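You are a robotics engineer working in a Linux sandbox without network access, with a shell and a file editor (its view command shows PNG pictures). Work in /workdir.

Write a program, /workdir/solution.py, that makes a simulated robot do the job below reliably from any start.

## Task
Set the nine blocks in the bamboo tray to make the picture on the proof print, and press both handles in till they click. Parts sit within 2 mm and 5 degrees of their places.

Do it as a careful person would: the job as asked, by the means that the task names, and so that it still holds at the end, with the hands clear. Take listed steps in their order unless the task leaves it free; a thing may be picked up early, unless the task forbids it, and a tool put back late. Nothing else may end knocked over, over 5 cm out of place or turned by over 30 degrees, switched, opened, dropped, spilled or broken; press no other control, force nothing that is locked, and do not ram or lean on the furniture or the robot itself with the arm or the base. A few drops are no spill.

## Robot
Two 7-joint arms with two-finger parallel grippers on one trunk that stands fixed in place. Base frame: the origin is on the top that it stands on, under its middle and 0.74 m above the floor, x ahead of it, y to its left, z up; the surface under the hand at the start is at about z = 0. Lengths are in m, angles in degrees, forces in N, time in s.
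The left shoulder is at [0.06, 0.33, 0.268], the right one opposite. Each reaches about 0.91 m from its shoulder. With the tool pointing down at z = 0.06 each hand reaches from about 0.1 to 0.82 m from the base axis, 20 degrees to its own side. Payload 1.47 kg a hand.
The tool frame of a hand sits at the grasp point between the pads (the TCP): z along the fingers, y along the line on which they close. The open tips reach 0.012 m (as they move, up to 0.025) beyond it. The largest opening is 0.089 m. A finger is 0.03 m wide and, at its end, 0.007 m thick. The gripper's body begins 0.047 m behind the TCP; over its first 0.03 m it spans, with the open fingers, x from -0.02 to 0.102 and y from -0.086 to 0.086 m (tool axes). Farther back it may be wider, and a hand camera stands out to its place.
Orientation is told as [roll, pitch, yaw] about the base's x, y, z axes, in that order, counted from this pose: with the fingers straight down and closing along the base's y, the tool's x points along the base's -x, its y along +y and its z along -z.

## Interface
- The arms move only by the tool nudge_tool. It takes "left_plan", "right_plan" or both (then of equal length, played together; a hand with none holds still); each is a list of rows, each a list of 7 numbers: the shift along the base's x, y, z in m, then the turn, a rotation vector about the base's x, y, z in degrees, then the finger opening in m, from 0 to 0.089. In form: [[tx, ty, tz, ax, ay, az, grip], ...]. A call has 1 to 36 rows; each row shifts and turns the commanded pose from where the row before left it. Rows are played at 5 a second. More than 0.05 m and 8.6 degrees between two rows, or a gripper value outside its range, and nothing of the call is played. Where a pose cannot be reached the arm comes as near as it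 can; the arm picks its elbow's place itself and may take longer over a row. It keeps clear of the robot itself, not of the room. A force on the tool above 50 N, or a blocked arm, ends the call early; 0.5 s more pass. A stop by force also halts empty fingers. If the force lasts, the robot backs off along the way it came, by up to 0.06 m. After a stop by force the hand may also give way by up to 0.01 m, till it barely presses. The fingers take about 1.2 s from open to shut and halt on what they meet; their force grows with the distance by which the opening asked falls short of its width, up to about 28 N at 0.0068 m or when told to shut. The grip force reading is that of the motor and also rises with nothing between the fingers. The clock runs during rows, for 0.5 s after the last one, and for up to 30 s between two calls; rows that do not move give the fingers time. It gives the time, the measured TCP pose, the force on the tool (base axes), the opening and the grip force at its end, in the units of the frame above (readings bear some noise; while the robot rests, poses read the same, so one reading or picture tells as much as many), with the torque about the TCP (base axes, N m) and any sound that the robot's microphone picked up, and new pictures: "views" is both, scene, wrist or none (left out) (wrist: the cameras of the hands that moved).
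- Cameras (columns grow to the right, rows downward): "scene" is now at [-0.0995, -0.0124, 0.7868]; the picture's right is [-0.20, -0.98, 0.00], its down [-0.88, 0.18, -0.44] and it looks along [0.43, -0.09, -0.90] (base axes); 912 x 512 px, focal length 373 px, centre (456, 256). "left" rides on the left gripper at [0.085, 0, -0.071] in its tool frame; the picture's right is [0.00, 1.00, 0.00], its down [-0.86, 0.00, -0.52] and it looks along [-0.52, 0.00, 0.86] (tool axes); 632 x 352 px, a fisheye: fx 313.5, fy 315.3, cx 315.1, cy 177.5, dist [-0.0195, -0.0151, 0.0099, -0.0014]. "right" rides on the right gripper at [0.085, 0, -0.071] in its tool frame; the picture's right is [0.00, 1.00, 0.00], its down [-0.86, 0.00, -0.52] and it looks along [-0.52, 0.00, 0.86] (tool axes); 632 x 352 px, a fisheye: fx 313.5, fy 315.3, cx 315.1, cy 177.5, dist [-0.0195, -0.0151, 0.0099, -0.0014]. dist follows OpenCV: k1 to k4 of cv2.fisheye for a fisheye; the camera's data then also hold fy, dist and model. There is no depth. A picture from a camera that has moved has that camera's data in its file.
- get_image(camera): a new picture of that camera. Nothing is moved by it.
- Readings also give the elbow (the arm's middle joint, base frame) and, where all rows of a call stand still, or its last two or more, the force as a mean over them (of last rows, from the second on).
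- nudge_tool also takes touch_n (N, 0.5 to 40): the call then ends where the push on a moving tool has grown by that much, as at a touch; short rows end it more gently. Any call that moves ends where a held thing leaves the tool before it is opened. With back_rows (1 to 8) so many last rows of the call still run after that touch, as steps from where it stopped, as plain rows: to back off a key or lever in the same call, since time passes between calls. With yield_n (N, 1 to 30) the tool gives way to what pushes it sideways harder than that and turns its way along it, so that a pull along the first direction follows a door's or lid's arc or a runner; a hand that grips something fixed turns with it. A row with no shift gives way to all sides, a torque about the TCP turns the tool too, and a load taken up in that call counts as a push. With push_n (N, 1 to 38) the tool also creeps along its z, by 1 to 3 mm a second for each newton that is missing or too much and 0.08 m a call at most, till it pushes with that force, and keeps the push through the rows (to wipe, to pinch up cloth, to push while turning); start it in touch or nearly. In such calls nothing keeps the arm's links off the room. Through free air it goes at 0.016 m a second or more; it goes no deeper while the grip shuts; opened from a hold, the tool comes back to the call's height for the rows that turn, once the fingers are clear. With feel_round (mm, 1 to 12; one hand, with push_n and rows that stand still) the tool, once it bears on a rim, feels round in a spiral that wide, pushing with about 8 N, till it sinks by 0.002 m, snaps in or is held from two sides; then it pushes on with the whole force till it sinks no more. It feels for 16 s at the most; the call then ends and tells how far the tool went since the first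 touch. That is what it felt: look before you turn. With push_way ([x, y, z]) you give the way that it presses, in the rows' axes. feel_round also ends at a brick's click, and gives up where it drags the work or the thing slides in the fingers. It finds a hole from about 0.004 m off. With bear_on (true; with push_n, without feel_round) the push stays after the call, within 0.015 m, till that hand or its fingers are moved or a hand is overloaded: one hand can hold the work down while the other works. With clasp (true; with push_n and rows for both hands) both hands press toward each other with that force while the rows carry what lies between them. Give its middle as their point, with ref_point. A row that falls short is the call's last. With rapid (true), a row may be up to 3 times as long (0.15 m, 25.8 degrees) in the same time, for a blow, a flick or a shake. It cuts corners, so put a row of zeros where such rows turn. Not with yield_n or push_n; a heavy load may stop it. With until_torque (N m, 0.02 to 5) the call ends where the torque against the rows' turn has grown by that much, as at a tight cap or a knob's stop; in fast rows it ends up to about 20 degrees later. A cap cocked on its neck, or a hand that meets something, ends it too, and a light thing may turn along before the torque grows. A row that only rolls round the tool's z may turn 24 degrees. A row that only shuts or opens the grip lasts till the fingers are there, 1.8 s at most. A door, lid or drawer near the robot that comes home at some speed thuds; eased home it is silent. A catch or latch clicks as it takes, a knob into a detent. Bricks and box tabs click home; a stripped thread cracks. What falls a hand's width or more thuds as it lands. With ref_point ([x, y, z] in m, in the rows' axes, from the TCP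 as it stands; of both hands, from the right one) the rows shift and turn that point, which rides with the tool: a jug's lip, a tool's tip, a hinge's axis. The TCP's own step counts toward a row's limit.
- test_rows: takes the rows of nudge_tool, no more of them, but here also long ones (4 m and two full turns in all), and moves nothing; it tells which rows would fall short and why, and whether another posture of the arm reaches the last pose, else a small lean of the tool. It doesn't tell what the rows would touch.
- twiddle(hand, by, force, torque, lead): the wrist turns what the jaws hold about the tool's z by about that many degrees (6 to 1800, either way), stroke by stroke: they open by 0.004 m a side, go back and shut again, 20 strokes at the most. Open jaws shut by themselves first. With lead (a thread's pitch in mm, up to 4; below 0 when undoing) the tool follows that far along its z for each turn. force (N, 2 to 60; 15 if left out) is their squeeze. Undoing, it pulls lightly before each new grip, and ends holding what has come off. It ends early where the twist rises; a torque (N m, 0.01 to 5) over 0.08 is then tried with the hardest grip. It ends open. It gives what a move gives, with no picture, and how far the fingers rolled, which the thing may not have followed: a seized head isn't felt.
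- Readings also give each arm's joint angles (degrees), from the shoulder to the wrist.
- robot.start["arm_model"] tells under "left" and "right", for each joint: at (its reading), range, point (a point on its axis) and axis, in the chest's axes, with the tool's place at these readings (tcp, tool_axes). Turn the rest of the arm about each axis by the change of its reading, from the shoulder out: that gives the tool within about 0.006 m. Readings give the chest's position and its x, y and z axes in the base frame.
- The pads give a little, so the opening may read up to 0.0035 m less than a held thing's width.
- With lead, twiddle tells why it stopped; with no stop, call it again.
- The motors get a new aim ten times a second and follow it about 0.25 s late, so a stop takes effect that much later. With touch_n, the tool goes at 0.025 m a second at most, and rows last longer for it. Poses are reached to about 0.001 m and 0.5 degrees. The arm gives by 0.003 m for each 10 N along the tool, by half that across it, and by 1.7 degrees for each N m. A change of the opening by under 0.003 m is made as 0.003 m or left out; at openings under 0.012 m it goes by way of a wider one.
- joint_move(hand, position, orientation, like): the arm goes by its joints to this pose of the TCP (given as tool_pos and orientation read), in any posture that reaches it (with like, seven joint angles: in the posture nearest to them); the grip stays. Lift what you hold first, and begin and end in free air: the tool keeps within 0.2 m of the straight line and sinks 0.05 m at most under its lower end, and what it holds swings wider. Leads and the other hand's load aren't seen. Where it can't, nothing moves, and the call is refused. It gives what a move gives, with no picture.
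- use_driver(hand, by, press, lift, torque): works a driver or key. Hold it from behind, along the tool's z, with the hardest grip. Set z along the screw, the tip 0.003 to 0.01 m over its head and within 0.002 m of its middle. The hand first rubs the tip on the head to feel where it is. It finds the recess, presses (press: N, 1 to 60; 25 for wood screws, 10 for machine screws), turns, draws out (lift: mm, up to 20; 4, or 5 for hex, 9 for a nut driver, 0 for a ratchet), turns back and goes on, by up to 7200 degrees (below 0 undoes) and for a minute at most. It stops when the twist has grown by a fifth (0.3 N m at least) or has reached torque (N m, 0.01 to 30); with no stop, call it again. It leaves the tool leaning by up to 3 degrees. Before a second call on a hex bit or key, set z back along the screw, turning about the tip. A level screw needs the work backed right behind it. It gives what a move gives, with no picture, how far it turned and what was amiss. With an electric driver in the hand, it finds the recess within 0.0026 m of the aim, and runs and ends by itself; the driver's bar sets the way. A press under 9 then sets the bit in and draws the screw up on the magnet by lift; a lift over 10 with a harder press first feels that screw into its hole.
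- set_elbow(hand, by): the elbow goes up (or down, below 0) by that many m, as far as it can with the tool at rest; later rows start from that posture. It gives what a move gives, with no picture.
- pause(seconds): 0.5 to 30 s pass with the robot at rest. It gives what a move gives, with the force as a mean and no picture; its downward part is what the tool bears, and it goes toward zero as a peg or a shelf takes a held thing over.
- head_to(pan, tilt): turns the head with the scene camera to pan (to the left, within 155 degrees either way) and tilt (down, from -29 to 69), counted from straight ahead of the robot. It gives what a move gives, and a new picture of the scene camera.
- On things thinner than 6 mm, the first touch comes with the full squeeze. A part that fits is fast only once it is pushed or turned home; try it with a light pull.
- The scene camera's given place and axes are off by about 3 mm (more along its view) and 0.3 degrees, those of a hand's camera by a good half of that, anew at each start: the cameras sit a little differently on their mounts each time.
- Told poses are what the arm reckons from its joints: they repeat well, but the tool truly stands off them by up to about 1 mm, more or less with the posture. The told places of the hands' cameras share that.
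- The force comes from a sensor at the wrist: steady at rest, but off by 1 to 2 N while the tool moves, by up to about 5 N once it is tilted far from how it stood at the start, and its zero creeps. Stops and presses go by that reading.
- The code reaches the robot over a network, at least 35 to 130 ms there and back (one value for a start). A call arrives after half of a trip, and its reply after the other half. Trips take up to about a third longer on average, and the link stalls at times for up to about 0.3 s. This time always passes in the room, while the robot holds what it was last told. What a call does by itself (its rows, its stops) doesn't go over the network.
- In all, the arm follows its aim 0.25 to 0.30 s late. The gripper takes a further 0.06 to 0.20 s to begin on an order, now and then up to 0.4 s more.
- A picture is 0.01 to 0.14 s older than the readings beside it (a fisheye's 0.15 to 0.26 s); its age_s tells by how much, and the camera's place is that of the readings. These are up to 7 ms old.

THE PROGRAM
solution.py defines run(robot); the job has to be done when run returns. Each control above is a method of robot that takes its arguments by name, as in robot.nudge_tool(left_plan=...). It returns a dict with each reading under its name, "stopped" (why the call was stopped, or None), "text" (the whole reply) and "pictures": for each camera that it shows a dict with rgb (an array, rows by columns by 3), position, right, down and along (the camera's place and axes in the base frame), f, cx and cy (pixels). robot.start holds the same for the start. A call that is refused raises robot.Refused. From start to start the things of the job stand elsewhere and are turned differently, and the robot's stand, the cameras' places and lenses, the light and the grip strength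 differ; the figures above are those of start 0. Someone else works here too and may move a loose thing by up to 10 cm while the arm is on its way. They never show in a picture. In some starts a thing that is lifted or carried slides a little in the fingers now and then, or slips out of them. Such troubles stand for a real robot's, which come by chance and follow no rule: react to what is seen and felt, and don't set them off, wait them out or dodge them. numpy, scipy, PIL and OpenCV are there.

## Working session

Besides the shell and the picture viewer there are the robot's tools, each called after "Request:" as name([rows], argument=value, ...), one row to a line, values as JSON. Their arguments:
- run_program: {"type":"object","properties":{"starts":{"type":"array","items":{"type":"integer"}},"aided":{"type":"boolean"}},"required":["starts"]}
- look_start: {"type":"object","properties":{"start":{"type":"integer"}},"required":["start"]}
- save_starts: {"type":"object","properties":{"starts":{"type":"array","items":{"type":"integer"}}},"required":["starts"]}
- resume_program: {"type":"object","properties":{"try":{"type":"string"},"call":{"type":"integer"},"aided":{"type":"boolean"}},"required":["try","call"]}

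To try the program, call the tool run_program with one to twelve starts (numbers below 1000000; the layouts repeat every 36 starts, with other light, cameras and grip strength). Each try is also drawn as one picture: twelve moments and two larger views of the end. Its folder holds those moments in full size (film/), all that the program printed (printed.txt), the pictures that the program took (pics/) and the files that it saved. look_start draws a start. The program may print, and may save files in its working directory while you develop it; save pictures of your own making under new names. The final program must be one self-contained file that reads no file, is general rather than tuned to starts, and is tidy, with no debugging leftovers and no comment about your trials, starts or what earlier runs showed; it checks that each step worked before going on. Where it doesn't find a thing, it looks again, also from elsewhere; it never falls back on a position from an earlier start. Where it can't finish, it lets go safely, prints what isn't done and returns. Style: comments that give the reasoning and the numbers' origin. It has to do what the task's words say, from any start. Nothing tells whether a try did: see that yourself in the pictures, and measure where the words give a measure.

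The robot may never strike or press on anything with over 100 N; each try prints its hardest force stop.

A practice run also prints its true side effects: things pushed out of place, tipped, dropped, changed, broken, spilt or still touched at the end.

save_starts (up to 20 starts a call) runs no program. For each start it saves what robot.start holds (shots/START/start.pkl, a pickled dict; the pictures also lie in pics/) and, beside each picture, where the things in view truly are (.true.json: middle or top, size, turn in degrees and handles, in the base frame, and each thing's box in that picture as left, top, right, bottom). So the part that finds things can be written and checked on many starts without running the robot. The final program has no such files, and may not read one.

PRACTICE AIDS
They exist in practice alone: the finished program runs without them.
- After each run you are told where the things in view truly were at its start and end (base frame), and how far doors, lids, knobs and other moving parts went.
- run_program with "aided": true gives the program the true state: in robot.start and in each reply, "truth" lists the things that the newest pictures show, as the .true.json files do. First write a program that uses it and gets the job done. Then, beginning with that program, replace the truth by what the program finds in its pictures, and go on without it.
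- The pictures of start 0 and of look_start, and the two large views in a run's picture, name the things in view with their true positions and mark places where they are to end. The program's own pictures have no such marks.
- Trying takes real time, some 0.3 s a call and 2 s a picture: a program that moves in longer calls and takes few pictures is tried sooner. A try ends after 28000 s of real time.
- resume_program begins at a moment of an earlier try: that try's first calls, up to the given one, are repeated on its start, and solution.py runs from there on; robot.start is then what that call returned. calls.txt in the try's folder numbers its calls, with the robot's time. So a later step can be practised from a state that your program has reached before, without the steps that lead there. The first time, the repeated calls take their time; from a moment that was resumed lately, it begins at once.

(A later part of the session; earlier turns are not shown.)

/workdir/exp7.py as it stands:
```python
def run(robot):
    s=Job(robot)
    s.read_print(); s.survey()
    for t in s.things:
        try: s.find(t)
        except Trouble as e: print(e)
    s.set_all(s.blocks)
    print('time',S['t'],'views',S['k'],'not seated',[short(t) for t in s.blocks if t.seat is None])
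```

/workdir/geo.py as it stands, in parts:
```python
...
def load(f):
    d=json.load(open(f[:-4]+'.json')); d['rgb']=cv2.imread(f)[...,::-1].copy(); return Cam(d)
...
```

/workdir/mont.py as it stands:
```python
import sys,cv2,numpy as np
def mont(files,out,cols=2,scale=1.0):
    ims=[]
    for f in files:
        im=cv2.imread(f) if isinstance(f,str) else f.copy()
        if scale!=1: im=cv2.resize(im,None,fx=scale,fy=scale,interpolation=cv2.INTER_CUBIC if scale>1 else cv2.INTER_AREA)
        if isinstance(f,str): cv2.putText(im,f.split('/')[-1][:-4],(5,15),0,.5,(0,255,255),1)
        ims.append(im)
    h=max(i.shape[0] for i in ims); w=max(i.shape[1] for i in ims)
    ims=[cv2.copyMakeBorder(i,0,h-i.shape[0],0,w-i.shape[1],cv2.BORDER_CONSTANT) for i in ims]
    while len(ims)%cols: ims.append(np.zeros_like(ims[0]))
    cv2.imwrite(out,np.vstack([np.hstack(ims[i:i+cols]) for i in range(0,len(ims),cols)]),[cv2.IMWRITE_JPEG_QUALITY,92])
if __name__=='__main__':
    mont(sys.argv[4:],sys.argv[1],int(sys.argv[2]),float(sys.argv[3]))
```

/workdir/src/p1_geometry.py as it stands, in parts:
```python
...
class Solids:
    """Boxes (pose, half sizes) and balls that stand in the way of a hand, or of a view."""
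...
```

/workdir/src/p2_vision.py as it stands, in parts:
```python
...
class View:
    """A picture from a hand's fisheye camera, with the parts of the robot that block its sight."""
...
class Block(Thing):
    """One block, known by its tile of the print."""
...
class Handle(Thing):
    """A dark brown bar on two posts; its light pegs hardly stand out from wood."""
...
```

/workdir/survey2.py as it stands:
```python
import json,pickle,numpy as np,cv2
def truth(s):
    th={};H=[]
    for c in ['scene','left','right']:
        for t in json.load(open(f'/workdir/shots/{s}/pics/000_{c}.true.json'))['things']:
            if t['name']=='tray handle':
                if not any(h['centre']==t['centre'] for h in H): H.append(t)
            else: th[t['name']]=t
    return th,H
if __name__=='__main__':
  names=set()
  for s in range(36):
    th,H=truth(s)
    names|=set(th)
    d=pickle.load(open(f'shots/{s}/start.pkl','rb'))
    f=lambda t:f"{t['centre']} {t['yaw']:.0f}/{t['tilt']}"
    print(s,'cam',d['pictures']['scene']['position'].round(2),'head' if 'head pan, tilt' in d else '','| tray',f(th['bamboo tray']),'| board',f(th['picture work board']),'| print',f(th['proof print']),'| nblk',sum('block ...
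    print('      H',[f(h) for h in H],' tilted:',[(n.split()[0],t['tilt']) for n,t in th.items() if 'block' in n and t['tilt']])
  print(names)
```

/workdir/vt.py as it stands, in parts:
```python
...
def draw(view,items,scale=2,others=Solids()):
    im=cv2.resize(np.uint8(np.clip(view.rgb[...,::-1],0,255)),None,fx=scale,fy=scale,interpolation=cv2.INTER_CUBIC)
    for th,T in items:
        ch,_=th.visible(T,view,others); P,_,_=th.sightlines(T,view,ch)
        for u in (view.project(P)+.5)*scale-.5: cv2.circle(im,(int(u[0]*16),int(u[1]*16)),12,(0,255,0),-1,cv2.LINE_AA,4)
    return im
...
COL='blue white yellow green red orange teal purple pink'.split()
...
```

Request:
run_program(starts=[0,13], aided=true)

```text
start 0: the program ran to its end; ended at 266 s after 181 calls; force stops 0; side effects: pic yellow is still touched; picture: runs/012_start0/film.png
truly, at the start (base frame, m): bamboo tray middle [0.265, -0.05, 0.019], turned -90.0 degrees; blue picture block middle [-0.01, -0.202, 0.006], turned 151.0 degrees; white picture block middle [0.315, 0.131, 0.017], turned -159.0 degrees; yellow picture block middle [0.222, 0.151, 0.017], turned -48.0 degrees; green picture block middle [0.243, -0.212, 0.017], turned 83.0 degrees; red picture block middle [0.418, 0.148, 0.006], turned -171.0 degrees; orange picture block middle [0.145, 0.125, 0.017], turned 13.0 degrees; teal picture block middle [0.297, -0.472, 0.006], turned 91.0 degrees; purple picture block middle [0.206, 0.303, 0.016], turned -63.0 degrees; pink picture block middle [0.291, 0.259, 0.017], turned -5.0 degrees; tray handle middle [0.198, -0.44, 0.013], turned -57.0 degrees; tray handle middle [0.346, -0.308, 0.018], turned 15.0 degrees; proof print middle [0.556, 0.012, 0.133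], turned -90.0 degrees; picture work board middle [0.26, -0.05, 0.011], turned -90.0 degrees
truly, at the end (base frame, m): bamboo tray middle [0.265, -0.05, 0.019], turned -90.0 degrees; blue picture block middle [-0.01, -0.202, 0.006], turned 151.0 degrees; white picture block middle [0.325, -0.05, 0.029], turned -90.0 degrees; yellow picture block middle [0.328, -0.109, 0.091], turned -180.0 degrees; green picture block middle [0.265, 0.01, 0.029], turned -90.0 degrees; red picture block middle [0.418, 0.148, 0.006], turned -171.0 degrees; orange picture block middle [0.266, -0.111, 0.029], turned -90.0 degrees; teal picture block middle [0.297, -0.472, 0.006], turned 91.0 degrees; purple picture block middle [0.206, 0.303, 0.016], turned -63.0 degrees; pink picture block middle [0.291, 0.259, 0.017], turned -5.0 degrees; tray handle middle [0.198, -0.44, 0.013], turned -57.0 degrees; tray handle middle [0.346, -0.308, 0.018], turned 15.0 degrees; picture work board middle [0.26, -0.05, 0.011], turned -90.0 degrees; proof print middle [0.556, 0.012, 0.133], turned -90.0 degrees
time 266.0 views 36 not seated ['blue', 'yellow', 'green', 'red', 'orange', 'teal', 'purple', 'pink']

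start 13: the program ran to its end; ended at 298 s after 196 calls; force stops 0; side effects: pic orange is still touched; picture: runs/012_start13/film.png
truly, at the start (base frame, m): bamboo tray middle [0.315, 0.1, 0.019], turned -90.0 degrees; blue picture block middle [0.371, -0.062, 0.017], turned 173.0 degrees; white picture block middle [0.174, 0.393, 0.014], turned 10.0 degrees; yellow picture block middle [0.359, 0.464, 0.013], turned -72.0 degrees; green picture block middle [0.13, -0.134, 0.006], turned -177.0 degrees; red picture block middle [0.482, 0.409, 0.006], turned -124.0 degrees; orange picture block middle [0.113, 0.02, 0.006], turned -152.0 degrees; teal picture block middle [0.24, -0.104, 0.017], turned 82.0 degrees; purple picture block middle [0.457, 0.278, 0.012], turned -162.0 degrees; pink picture block middle [0.214, 0.323, 0.017], turned -4.0 degrees; tray handle middle [0.423, -0.178, 0.018], turned -3.0 degrees; tray handle middle [0.326, -0.251, 0.028], turned -77.0 degrees; proof print middle [0.612, 0.083, 0.133], turned -90.0 degrees; picture work board middle [0.31, 0.1, 0.011], turned -90.0 degrees; white printed t-shirt middle [0.236, 0.765, 0.024], its own corners (two of the hem, then the upper outer ends) [[0.229, 0.795, 0.001], [0.217, 0.773, 0.001], [0.26, 0.716, 0.001], [0.156, 0.781, 0.007]], the middle of its top edge [0.297, 0.766, 0.01], 23% lying open
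truly, at the end (base frame, m): bamboo tray middle [0.315, 0.1, 0.019], turned -90.0 degrees; blue picture block middle [0.377, 0.121, 0.033], turned -123.0 degrees; white picture block middle [0.174, 0.393, 0.014], turned 9.0 degrees; green picture block middle [0.316, 0.161, 0.029], turned -90.0 degrees; red picture block middle [0.482, 0.409, 0.006], turned -124.0 degrees; orange picture block middle [0.315, 0.038, 0.033], turned -90.0 degrees; teal picture block middle [0.264, 0.118, 0.033], turned -99.0 degrees; pink picture block middle [0.214, 0.323, 0.017], turned -4.0 degrees; tray handle middle [0.423, -0.178, 0.018], turned -3.0 degrees; tray handle middle [0.326, -0.251, 0.028], turned -77.0 degrees; picture work board middle [0.31, 0.1, 0.011], turned -90.0 degrees; proof print middle [0.612, 0.083, 0.133], turned -90.0 degrees
time 297.7 views 36 not seated ['blue', 'white', 'yellow', 'red', 'orange', 'teal', 'purple', 'pink']
```

```bash
cd /workdir && sed -n '/== PICK/,$p' runs/012_start0/log.txt | cut -c1-260 | head -90
```

```text
  80.2 == PICK teal
  80.2   TROUBLE the left arm has no posture for it
  80.2 == PICK green
  92.2 view 15 call 50 left eye [ 0.236 -0.133  0.181] 0.3s
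  95.2 view 16 call 53 left eye [ 0.251 -0.128  0.135] 0.1s
  95.2   close_on left green (0.2418 -0.2130 0.0160 y82.8 t0.4) err -1.2 -1.0 -1.0 yaw -0.2 tilt 0 cost 0 yaw -90 lean 0 at [0.    0.    0.022] open 0.060
 102.8   held width 0.046
 109.4 view 17 call 62 left eye [ 0.267 -0.074  0.182] 0.8s MOVED 6 orange(0.1432 0.1290 0.0141 y13.3 t0.4)err -1.8 4.0 -2.9 yaw 0.3 tilt 0
 109.4   in hand change [ 0.5 -0.  -1.  -0.  -0.7  0.1] err 0.3 0.3 -0.1 yaw 0.0 tilt 0 tray (0.2649 -0.0491 0.0264 y-90.1 t0.1) True
 116.9   call 67 nudge_tool stopped in row 4 (left hand): the force on the tool changed by as much as was asked; the commanded pose now lies on the row's line, as far along as the tool got []
 116.9   touch z 0.0546 off [ 0.2  0.3  0.8  0.3 -0.  -0.2] F [-0.2 -0.2  0.5] True
 118.0 view 18 call 69 left eye [ 0.262 -0.072  0.123] 0.1s
 118.0   in hand change [ 0.6  0.2 -0.2 -0.   0.6  0.1] err 0.4 -0.3 0.3 yaw -0.3 tilt 1 tray (0.2650 -0.0493 0.0263 y-90.0 t0.1) True
 118.0   OFF [ 2.6  -0.75 -0.2   0.42  0.07  0.31] height 0.8
 123.9   call 74 nudge_tool stopped in row 8 (left hand): the force on the tool changed by as much as was asked; the commanded pose now lies on the row's line, as far along as the tool got []
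 123.9   touch z 0.0507 off [ 0.2 -0.6 -3.9  0.5 -0.  -0.3] F [ 0.1 -0.1  0. ] True
 127.8 view 19 call 78 left eye [ 0.265 -0.073  0.149] 0.5s LOST green
 129.6   SITS green False [ 0.1 -0.5  0.3  0.1 -0.  -0.3] err 0.2 0.3 -0.4 yaw -0.3 tilt 0
 129.6 == PICK blue
 129.6   TROUBLE the left arm has no posture for it
 129.6 == PICK orange
 136.8 view 20 call 84 left eye [0.123 0.21  0.175] 0.7s MOVED 6 orange(0.1444 0.1228 0.0136 y13.1 t0.1)err -0.6 -2.2 -3.4 yaw 0.1 tilt 0
 140.2 view 21 call 87 left eye [0.125 0.205 0.134] 0.4s
 140.2   close_on left orange (0.1445 0.1228 0.0139 y12.8 t0.9) err -0.5 -2.2 -3.1 yaw -0.2 tilt 0 cost 0 yaw -0 lean 0 at [0.    0.    0.022] open 0.060
 148.5   held width 0.046
 155.9 view 22 call 96 left eye [ 0.349 -0.109  0.182] 1.0s found green(0.2639 0.0104 0.0286 y-90.2 t0.3)err -1.1 0.4 -0.4 yaw -0.2 tilt 0
 155.9   in hand change [ 1.5 -0.6 -2.8  0.   0.5 -0.1] err -1.0 0.2 0.5 yaw -0.1 tilt 1 tray (0.2634 -0.0495 0.0268 y-90.0 t0.2) True
 164.3   call 101 nudge_tool stopped in row 5 (left hand): the force on the tool changed by as much as was asked; the commanded pose now lies on the row's line, as far along as the tool got []
 164.3   touch z 0.0527 off [-0.2  0.6  0.2 -0.1 -0.1 -0. ] F [0.1 0.  0.3] True
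 165.4 view 23 call 103 left eye [ 0.347 -0.111  0.12 ] 0.2s
 165.4   in hand change [ 1.  -0.2 -0.5  0.   0.4 -0. ] err 0.3 0.7 0.6 yaw -0.0 tilt 1 tray (0.2639 -0.0494 0.0265 y-90.0 t0.2) True
 165.4   OFF [ 0.32  1.86 -0.26  0.17  0.49 -0.  ] height 0.7
 168.8   call 106 nudge_tool stopped in row 1 (left hand): the held thing left the tool; the commanded pose is now the measured one []
 170.0   call 107 nudge_tool stopped in row 2 (left hand): the force on the tool changed by as much as was asked; the commanded pose now lies on the row's line, as far along as the tool got []
 171.4   call 108 nudge_tool stopped in row 4 (left hand): the force on the tool changed by as much as was asked; the commanded pose now lies on the row's line, as far along as the tool got []
 173.0   TROUBLE the block in row 2, column 3 slipped out of the fingers
 174.4 == PICK white
 181.7 view 24 call 115 left eye [0.348 0.051 0.175] 0.7s
 185.0 view 25 call 118 left eye [0.342 0.058 0.143] 0.5s
 185.0   close_on left white (0.3151 0.1305 0.0176 y-159.4 t2.8) err 0.1 -0.5 0.6 yaw -0.4 tilt 0 cost 0 yaw -0 lean 0 at [0.    0.    0.022] open 0.060
 193.2   held width 0.046
 197.3 view 26 call 127 left eye [ 0.408 -0.049  0.181] 0.9s LOST purple
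 197.3   in hand change [-0.6 -0.9 -0.   0.1 -2.9 -0.2] err -0.0 0.4 0.9 yaw -0.1 tilt 3 tray (0.2637 -0.0492 0.0267 y-90.0 t0.2) True
 204.7   call 132 nudge_tool stopped in row 3 (left hand): the force on the tool changed by as much as was asked; the commanded pose now lies on the row's line, as far along as the tool got []
 204.7   touch z 0.0564 off [ 0.6 -0.3  1.4 -0.3 -0.3  0. ] F [ 0.3 -0.4  0.2] True
 205.8 view 27 call 134 left eye [ 0.404 -0.052  0.129] 0.7s
 205.8   in hand change [ 0.1  0.3 -0.   0.1  0.  -0.1] err 0.5 0.6 0.9 yaw 0.1 tilt 0 tray (0.2639 -0.0495 0.0267 y-90.0 t0.2) True
 205.8   OFF [ 0.46  2.93 -0.23  0.24  0.34 -0.12] height 1.2
 212.6   call 139 nudge_tool stopped in row 9 (left hand): the force on the tool changed by as much as was asked; the commanded pose now lies on the row's line, as far along as the tool got []
 212.6   touch z 0.0523 off [ 0.4 -0.4 -4.1  0.   0.   0.1] F [ 0.3 -0.2  0.4] True
 216.5 view 28 call 143 left eye [ 0.405 -0.049  0.155] 0.8s
 218.7   SITS white True [ 1.2 -0.3  0.7  0.  -2.3 -0.6] err 0.1 0.2 -0.0 yaw -0.6 tilt 0
 218.7 == PICK red
 223.8 view 29 call 148 left eye [0.491 0.161 0.174] 0.4s
 228.0 view 30 call 152 left eye [0.494 0.162 0.173] 0.7s MOVED 7 yellow(0.2274 0.1494 0.0197 y49.4 t6.6)err 5.4 -1.6 2.7 yaw -83.6 tilt 0
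 232.6 view 31 call 156 left eye [0.494 0.157 0.175] 0.7s MOVED 6 yellow(0.2225 0.1482 0.0162 y42.0 t0.7)err 0.5 -2.8 -0.8 yaw 89.0 tilt 0
 237.0 view 32 call 160 left eye [0.496 0.161 0.173] 0.6s
 241.4 view 33 call 164 left eye [0.491 0.161 0.175] 0.4s
 241.4   TROUBLE the block in row 2, column 2 was never where it had been seen
 241.4 == PICK yellow
 249.8 view 34 call 169 left eye [0.274 0.093 0.175] 0.5s
 252.9 view 35 call 172 left eye [0.274 0.099 0.143] 0.3s
 252.9   close_on left yellow (0.2247 0.1482 0.0169 y42.1 t1.0) err 2.7 -2.8 -0.1 yaw 89.1 tilt 0 cost 40 yaw 180 lean 0 at [0.    0.008 0.022] open 0.060
 260.9   held width 0.046
 266.0 view 36 call 181 left eye [ 0.248 -0.11   0.182] 0.8s found orange(0.2662 -0.1111 0.0298 y-90.1 t3.3)err 0.2 -0.1 0.8 yaw -0.1 tilt 0
 266.0   TROUBLE the block in row 1, column 3 is not seen in the fingers
```

```bash
cd /workdir && cat >> vt.py <<'E'
def lv(run,k):
    x=pickle.load(open(f'runs/{run}/v{k:03d}.pkl','rb')); x['pic']['rgb']=cv2.imdecode(x['pic']['rgb'],1)
    return View(x['pic'],x['gains'],x['offset'],Solids(*x['blocked'])),x
def mkthing(n):
    return {'print':Print,'tray':make_tray,'board':make_board}[n]() if n in('print','tray','board') else Handle(1) if 'handle' in n else Block(*divmod(COL.index(n),3),np.ones((48,48,3)))
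def showv(run,k,scale=1,names=None):
    v,x=lv(run,k); it=[(mkthing(n),t[0]) for n,t in x['things'].items() if t[0] is not None and not t[1] and (names is None or n in names)]
    im=draw(v,it,scale); cv2.putText(im,f'{run} {k}',(60,14),0,.45,(0,255,255),1); return im
E
cat > sv.py <<'E'
from vt import *
# sv.py run cols scale k...
mont([showv(sys.argv[1],int(k),float(sys.argv[3])) for k in sys.argv[4:]],'tmp/a.jpg',int(sys.argv[2]))
E
export OMP_NUM_THREADS=1; sed -n '1,6p' runs/012_start0/log.txt | cut -c1-200; python3 sv.py 012_start0 3 1 2 3 19 29 34 36
```

```text
   0.0 view 0 call 0 left eye [0.262 0.307 0.406] 4.8s found print(0.5311 0.0106 0.1251 y-90.2 t59.9)
   0.0 view 1 call 0 right eye [ 0.376 -0.021  0.373] 4.9s found red(0.4185 0.1469 0.0081 y-172.9 t3.9) found handle 1(0.3453 -0.3158 0.0069 y-50.4 t90.0)
  19.0 view 2 call 7 left eye [0.221 0.028 0.272] 3.2s
  26.8 view 3 call 11 left eye [ 0.203 -0.254  0.324] 5.8s found tray(0.2652 -0.0497 0.0270 y-89.9 t0.0)err 0.2 0.3 0.0 yaw 0.1 tilt 0 found board(0.2600 -0.3393 0.0208 y-90.1 t0.2) found green(0.2433
  36.4 view 4 call 14 left eye [ 0.45  -0.327  0.324] 0.7s
  41.8 view 5 call 17 left eye [ 0.197 -0.208  0.324] 1.5s found blue(-0.0075 -0.2022 0.0064 y150.8 t0.4)err 2.5 -0.2 0.4 yaw -0.2 tilt 0 found white(0.3162 0.1299 0.0168 y-159.7 t1.6)err 1.2 -1.1 -0.
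```

View /workdir/tmp/a.jpg

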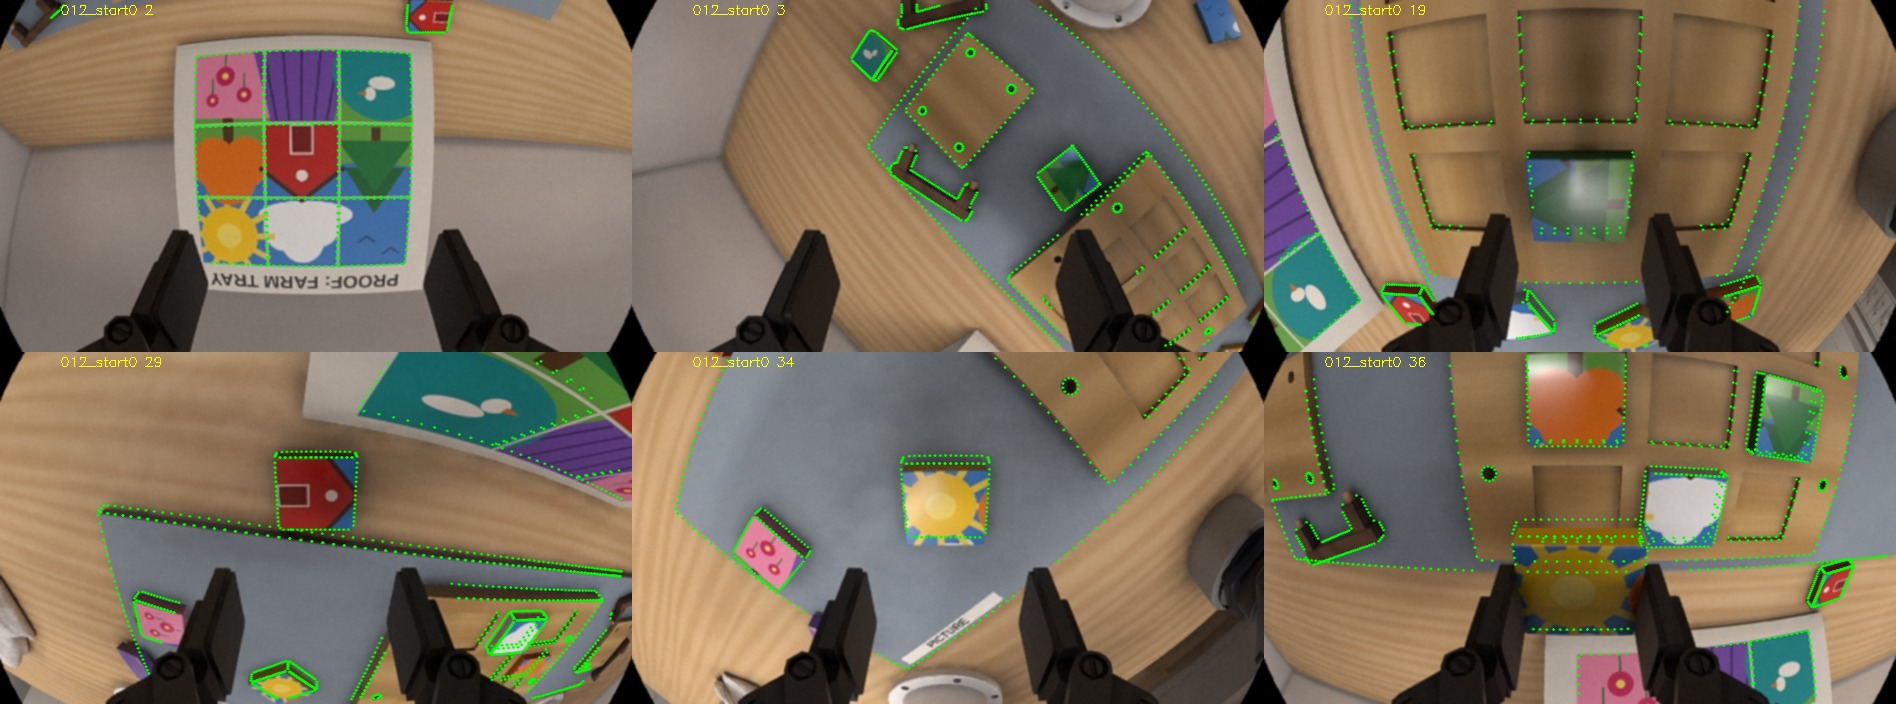

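```bash
cd /workdir && wc -l src/*.py dev.py exp7.py && cat src/p1_geometry.py
```

```text
  305 src/p1_geometry.py
  539 src/p2_vision.py
  207 src/p3_motion.py
  273 src/p4_scene.py
  202 src/p5_task.py
   78 dev.py
    8 exp7.py
 1612 total
import collections
import copy
import functools
import itertools

import cv2
import numpy as np
from scipy.sparse.csgraph import dijkstra
from scipy.spatial.distance import cdist
from scipy.spatial.transform import Rotation

# ------------------------------------------------------------------------------------------
# The parts, in m, as measured in rectified close-up pictures
# ------------------------------------------------------------------------------------------
BLOCK = np.array([.023, .023, .006])     # half sizes; a block's frame is at its middle, with the
#                                          picture on +z, its right along +x and its top along +y
FACE = .0228                             # half width of that picture
TRAY = np.array([.124, .098, .008])      # half sizes; the tray's frame is on its top face
POCKET, PITCH, POCKET_DEPTH = .0236, .060, .004          # half width: 0.6 mm of play a side
HOLE_X, HOLE_Y, HOLE_R = .108, .040, .00425
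BOARD = np.array([.350, .125, .0055])    # half sizes; the board's frame is on top of the holder,
HOLDER = np.array([.0445, .054, .005])   # a plate with four holes near the board's +x end
HOLDER_AT, HOLDER_HOLE_X = .290, .028
BOARD_TOP = 2 * BOARD[2]
HOLDER_TOP, TRAY_TOP = BOARD_TOP + 2 * HOLDER[2], BOARD_TOP + 2 * TRAY[2]
# The print is a square card that leans back; its frame is at the middle of its picture.
TILE, CARD, CARD_ABOVE, PRINT_HEIGHT, PRINT_SLOPE = .082, .150, .011, .124, 60
# A handle's frame is at its middle, y along the bar, z up when it stands.
BAR_AT, BAR, BAR_ROUND = np.array([0, 0, .0155]), np.array([.007, .052, .0065]), .002
POST_Z, POST = -.0025, np.array([.0068, .0068, .0115])
PEG_R, PEG_LENGTH, HANDLE_FOOT = .004, .008, -.022

X, Y, Z = np.eye(3)
DOWN = np.diag([-1., 1., -1.])           # the tool's axes at orientation [0, 0, 0]


# ------------------------------------------------------------------------------------------
# Poses (4 x 4 matrices) and solids
# ------------------------------------------------------------------------------------------
def pose(p=(0, 0, 0), R=np.eye(3)):
    T = np.eye(4)
    T[:3, :3], T[:3, 3] = R, p
    return T


def turn(axis, degrees):
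    """A pose that only turns about an axis through the origin."""
    return pose(R=Rotation.from_rotvec(np.radians(degrees) * np.asarray(axis, float)).as_matrix())


def flat(x, y, z, yaw):
    return pose((x, y, z)) @ turn(Z, yaw)


def inv(T):
    return pose(-T[:3, 3] @ T[:3, :3], T[:3, :3].T)


def apply(T, points):
    """Points (n, 3) under one pose, or under each of a stack of poses."""
    return np.asarray(points) @ np.swapaxes(T[..., :3, :3], -1, -2) + (
        T[:3, 3] if T.ndim == 2 else T[..., None, :3, 3])


def shifted(T, by):
    return pose(by) @ T


def varied(T, x):
    """T shifted by x[:3] and turned about its own origin by the rotation vector x[3:] (rad)."""
    return pose(T[:3, 3] + x[:3], Rotation.from_rotvec(x[3:]).as_matrix() @ T[:3, :3])


def difference(A, B):
    """The x for which varied(A, x) is B."""
    return np.r_[B[:3, 3] - A[:3, 3], Rotation.from_matrix(B[:3, :3] @ A[:3, :3].T).as_rotvec()]


def apart(A, B):
    """Distance (m) and angle (degrees) between two poses."""
    d = difference(A, B)
    return np.linalg.norm(d[:3]), np.degrees(np.linalg.norm(d[3:]))


def tilt(axis):
    """Degrees between a unit vector and straight up."""
    return np.degrees(np.arccos(np.clip(axis[2], -1, 1)))


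def unit(v):
    return v / np.maximum(np.linalg.norm(v, axis=-1, keepdims=True), 1e-12)


def lattice(*axes):
    return np.array(list(itertools.product(*axes)), float)


def ball_row(a, b, radius, n):
    return np.c_[np.linspace(a, b, n), np.full(n, radius)]


def dots(points):
    """Points as balls (x, y, z, radius) of no size."""
    return np.c_[points, np.zeros(len(points))]


def moved_balls(T, balls):
    centres = apply(T, balls[:, :3])
    return np.concatenate([centres, np.broadcast_to(balls[:, 3:], centres.shape[:-1] + (1,))], -1)


def moved_boxes(T, boxes):
    return [(T @ at, half) for at, half in boxes]


class Solids:
    """Boxes (pose, half sizes) and balls that stand in the way of a hand, or of a view."""

    def __init__(self, boxes=(), balls=()):
        self.boxes, self.balls = list(boxes), np.reshape(balls, (-1, 4))
        poses = np.reshape([inv(T) for T, _ in self.boxes], (-1, 4, 4))
        self.into = poses[:, :3].transpose(2, 1, 0).reshape(4, 3 * len(poses))
        self.half = np.reshape([half for _, half in self.boxes], (-1, 3)).T

    def __add__(self, other):
        return Solids(self.boxes + other.boxes, np.vstack([self.balls, other.balls]))

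    def local(self, points):
        """The points in the frame of each box, as (points, 3, boxes)."""
        return (points @ self.into[:3] + self.into[3]).reshape(len(points), *self.half.shape)

    def gap(self, balls):
        """The least distance to any solid, for each set (..., n, 4) of balls."""
        every = balls.reshape(-1, 4)
        d = np.abs(self.local(every[:, :3])) - self.half
        to_boxes = np.sqrt((np.maximum(d, 0) ** 2).sum(1)) + np.minimum(d.max(1), 0)
        to_balls = cdist(every[:, :3], self.balls[:, :3]) - self.balls[:, 3]
        least = np.minimum(to_boxes.min(1, initial=1), to_balls.min(1, initial=1))
        return (least - every[:, 3]).reshape(balls.shape[:-1]).min(-1)

    def headroom(self, points):
        """How far each set (..., n, 3) of points could sink before it meets a level box."""
        local = self.local(points.reshape(-1, 3))
        over = (np.abs(local[:, :2]) < self.half[:2]).all(1)
        return np.where(over, local[:, 2] - self.half[2], 1).reshape(*points.shape[:-2], -1).min(-1)

    def hide(self, eye, points):
        """For each point: does the line from the eye to it pass through a solid?"""
        start = self.local(eye[None])
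        way = self.local(points) - start + 1e-12
        a, b = (-self.half - start) / way, (self.half - start) / way
        enters, leaves = np.minimum(a, b).max(1), np.maximum(a, b).min(1)
        to = self.balls[:, :3] - eye
        along = unit(points - eye) @ to.T
        near = np.clip(along, 0, np.linalg.norm(points - eye, axis=1, keepdims=True))
        return (((enters < leaves) & (enters < 1) & (leaves > 0)).any(1)
                | ((to ** 2).sum(1) - 2 * near * along + near ** 2 < self.balls[:, 3] ** 2).any(1))


# ------------------------------------------------------------------------------------------
# The robot's shape and kinematics
# ------------------------------------------------------------------------------------------
# Link offsets: robot.start["arm_model"] wound back to all joints at zero, where the axes
# are z, y, z, y, z, y, z. The left arm counts its z joints the other way round.
UPPER, FORE, WRIST = np.array([[.0525, 0, .293], [-.0775, 0, .3425], [-.076, 0, .2468]])
FLIP = np.diag([-1., -1., 1.])
CAMERA_AT = np.array([.085, 0, -.071])                   # in the tool's frame
CAMERA_AXES = np.array([[0, 1, 0], [-.8564, 0, -.5163], [-.5163, 0, .8564]]).T

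# Outlines as balls (x, y, z, radius), laid over side views of the robot. These are links 2 to 6
# of the right arm, each in its own frame; the left arm is its mirror image.
LINK_BALLS = [
    np.vstack([ball_row((0, .07, 0), (0, .07, .11), .049, 3), [[0, .03, 0, .05], [0, .02, .115, .05]]]),
    np.vstack([ball_row((0, 0, .16), (.015, 0, .225), .048, 2), [[.0525, .005, .293, .054]]]),
    np.vstack([ball_row((0, -.075, 0), (-.0775, -.075, .085), .049, 3),
               ball_row((-.0775, -.025, .085), (-.0775, 0, .145), .048, 2)]),
    np.vstack([ball_row((0, 0, -.15), (0, -.015, -.11), .043, 2),
               ball_row((0, -.05, -.07), (0, -.058, 0), .037, 3)]),
    np.vstack([ball_row((-.076, 0, .075), (-.076, 0, -.015), .043, 4),
               [[-.035, 0, .01, .045], [0, 0, 0, .038]]])]
BODY_BALLS = np.vstack([ball_row((0, -.032, -.068), (0, .032, -.068), .027, 4),
                        ball_row((0, -.022, -.100), (0, .022, -.100), .035, 3),
                        ball_row((0, -.014, -.135), (0, .014, -.135), .040, 2),
                        ball_row((-.043, 0, -.092), (-.043, 0, -.110), .019, 2),
                        ball_row((.048, 0, -.113), (.072, 0, -.098), .012, 3),
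                        [[.093, 0, -.081, .021]]])
# The mast between the arms: a foot, a bracket that juts forward and a pole that leans back.
MAST = Solids([(pose((-.016, 0, .096)), np.array([.094, .026, .014]))],
              np.vstack([ball_row((0, 0, 0), (0, 0, .035), .053, 3),
                         ball_row((0, 0, .1), (-.16, 0, .72), .024, 26),
                         ball_row((-.15, 0, .72), (-.12, 0, .85), .085, 3)]))


def tip_reach(width):
    """How far the finger tips stand beyond the TCP (touched down on the table at each opening)."""
    return float(np.interp(width, [0, .014, .030, .046, .058, .070, .089],
                           [.0250, .0252, .0250, .0235, .0215, .0188, .0123]))


def finger_boxes(width):
    """The fingers in the tool's frame: a thin end, and a thicker part 8 mm farther back."""
    tip = tip_reach(width)
    return [box for s in (-1, 1) for box in (
        (pose((0, s * (width / 2 + .0035), tip - .020)), np.array([.015, .0035, .020])),
        (pose((0, s * (width / 2 + .0060), tip - .026)), np.array([.015, .0060, .018])))]


def finger_balls(width):
    """Points on the fingers' edges, and balls on their linkages, in the tool's frame."""
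    tip, inner = tip_reach(width), width / 2
    across = np.linspace(-.015, .015, 7)
    points = np.vstack([lattice(across[1:-1], (inner, inner + .007), [tip]),
                        lattice(across[::6], (inner, inner + .007), [tip - .002]),
                        lattice(across[::2], (inner, inner + .012), tip - np.array([.009, .02, .035]))])
    knuckle = (0, np.interp(width, [.014, .059, .089], [.046, .064, .074]),
               np.interp(width, [.014, .059, .089], [-.046, -.056, -.067]))
    one = np.vstack([dots(points), ball_row((0, inner + .009, tip - .05), knuckle, .014, 3)])
    return np.vstack([one, one * [1, -1, 1, 1]])


def axis_turns(axis, angles):
    """A stack of rotation matrices about the y (1) or z (2) axis."""
    i, j = (2, 0) if axis == 1 else (0, 1)
    R = np.zeros((len(angles), 3, 3))
    R[:, axis, axis] = 1
    R[:, i, i] = R[:, j, j] = np.cos(angles)
    R[:, j, i] = np.sin(angles)
    R[:, i, j] = -R[:, j, i]
    return R


def stacked(p, R):
    T = np.tile(np.eye(4), (len(R), 1, 1))
    T[:, :3, :3], T[:, :3, 3] = R, p
    return T


class Kinematics:
    """One arm. Joint angles are in degrees, as the robot reads them."""

    def __init__(self, side, start):
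        model = start['arm_model'][side]
        self.shoulder = np.add(start['chest position'], model['point'][0])
        self.signs = np.where(np.arange(7) % 2 == 0, np.sign(model['axis'][0][2]), 1.)
        self.low, self.high = np.array(model['range']).T
        self.link_balls = [balls * [1, self.signs[0], 1, 1] for balls in LINK_BALLS]

    def links(self, q):
        """Poses of links 2 to 6 and of the tool, for postures (n, 7)."""
        a = np.radians(np.atleast_2d(q) * self.signs).T
        R = list(itertools.accumulate((axis_turns(2 - j % 2, a[j]) for j in range(7)), np.matmul))
        elbow = self.shoulder + R[2] @ UPPER
        wrist = elbow + R[3] @ FORE
        return [stacked(p, r) for p, r in (
            (self.shoulder, R[1]), (self.shoulder, R[2]), (elbow, R[3]), (wrist, R[4]),
            (wrist, R[5]), (wrist + R[5] @ WRIST, R[6] @ FLIP))]

    def solve(self, T, step=3.):
        """All postures (n, 7) that reach T, for the last joint in steps. That joint fixes the
        wrist point, its distance the elbow angle, and the right angle between the fifth and
        the sixth axis the elbow's swivel (two ways); the shoulder can follow in two ways."""
        a7 = np.radians(np.arange(self.low[6] + 1, self.high[6], step))
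        R6 = T[:3, :3] @ FLIP @ axis_turns(2, -a7)
        reach = T[:3, 3] - R6 @ WRIST - self.shoulder
        upper, fore = np.linalg.norm(UPPER), np.linalg.norm(FORE)
        bend = ((reach ** 2).sum(1) - upper ** 2 - fore ** 2) / (2 * upper * fore)
        a4 = (np.arccos(np.clip(bend, -1, 1)) + np.arctan2(UPPER[0], UPPER[2])
              - np.arctan2(FORE[0], FORE[2]))
        R4 = axis_turns(1, a4)
        local = UPPER + R4 @ FORE
        lean = np.arctan2(local[:, 0], local[:, 2])[:, None]
        n, sixth = unit(reach), R6[:, :, 1]
        c = (n * sixth).sum(1)
        e = unit(sixth - c[:, None] * n)
        k = -c / np.sqrt(1 - c ** 2 + 1e-12) / np.tan(a4 - lean[:, 0])
        possible = (np.abs(bend) < 1) & (np.abs(k) < 1)
        found = []
        for swivel in (-1, 1):
            m = k[:, None] * e + swivel * np.sqrt(np.clip(1 - k ** 2, 0, 1))[:, None] * np.cross(n, e)
            R3 = np.stack([np.sin(lean) * n + np.cos(lean) * m, np.cross(n, m),
                           np.cos(lean) * n - np.sin(lean) * m], -1)
            R = np.swapaxes(R3 @ R4, 1, 2) @ R6
            a5, a6 = np.arctan2(-R[:, 0, 1], R[:, 1, 1]), np.arctan2(-R[:, 2, 0], R[:, 2, 2])
            for s in (-1, 1):
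                a = np.c_[np.arctan2(s * R3[:, 1, 2], s * R3[:, 0, 2]),
                          s * np.arccos(np.clip(R3[:, 2, 2], -1, 1)),
                          np.arctan2(s * R3[:, 2, 1], -s * R3[:, 2, 0]), a4, a5, a6, a7]
                found.append(np.degrees(a[possible]) * self.signs)
        q = np.vstack(found)
        return q[self.slack(q) > 0]

    def slack(self, q):
        """Degrees to the nearest joint limit."""
        return np.minimum(q - self.low, self.high - q).min(-1)

    def arm_balls(self, q):
        """The moving links as balls (postures, balls, 4), and the tool's poses."""
        *links, tool = self.links(q)
        return np.concatenate([moved_balls(*pair) for pair in zip(links, self.link_balls)], 1), tool

    def column_balls(self):
        """The column that carries the shoulder, its flange and the plugs at its back."""
        foot = self.shoulder * [1, 1, 0]
        return np.vstack([ball_row(foot, self.shoulder, .049, 9), [[*foot, .064]],
                          ball_row(foot + [-.05, 0, .02], foot + [-.08, 0, .02], .032, 2)])
```

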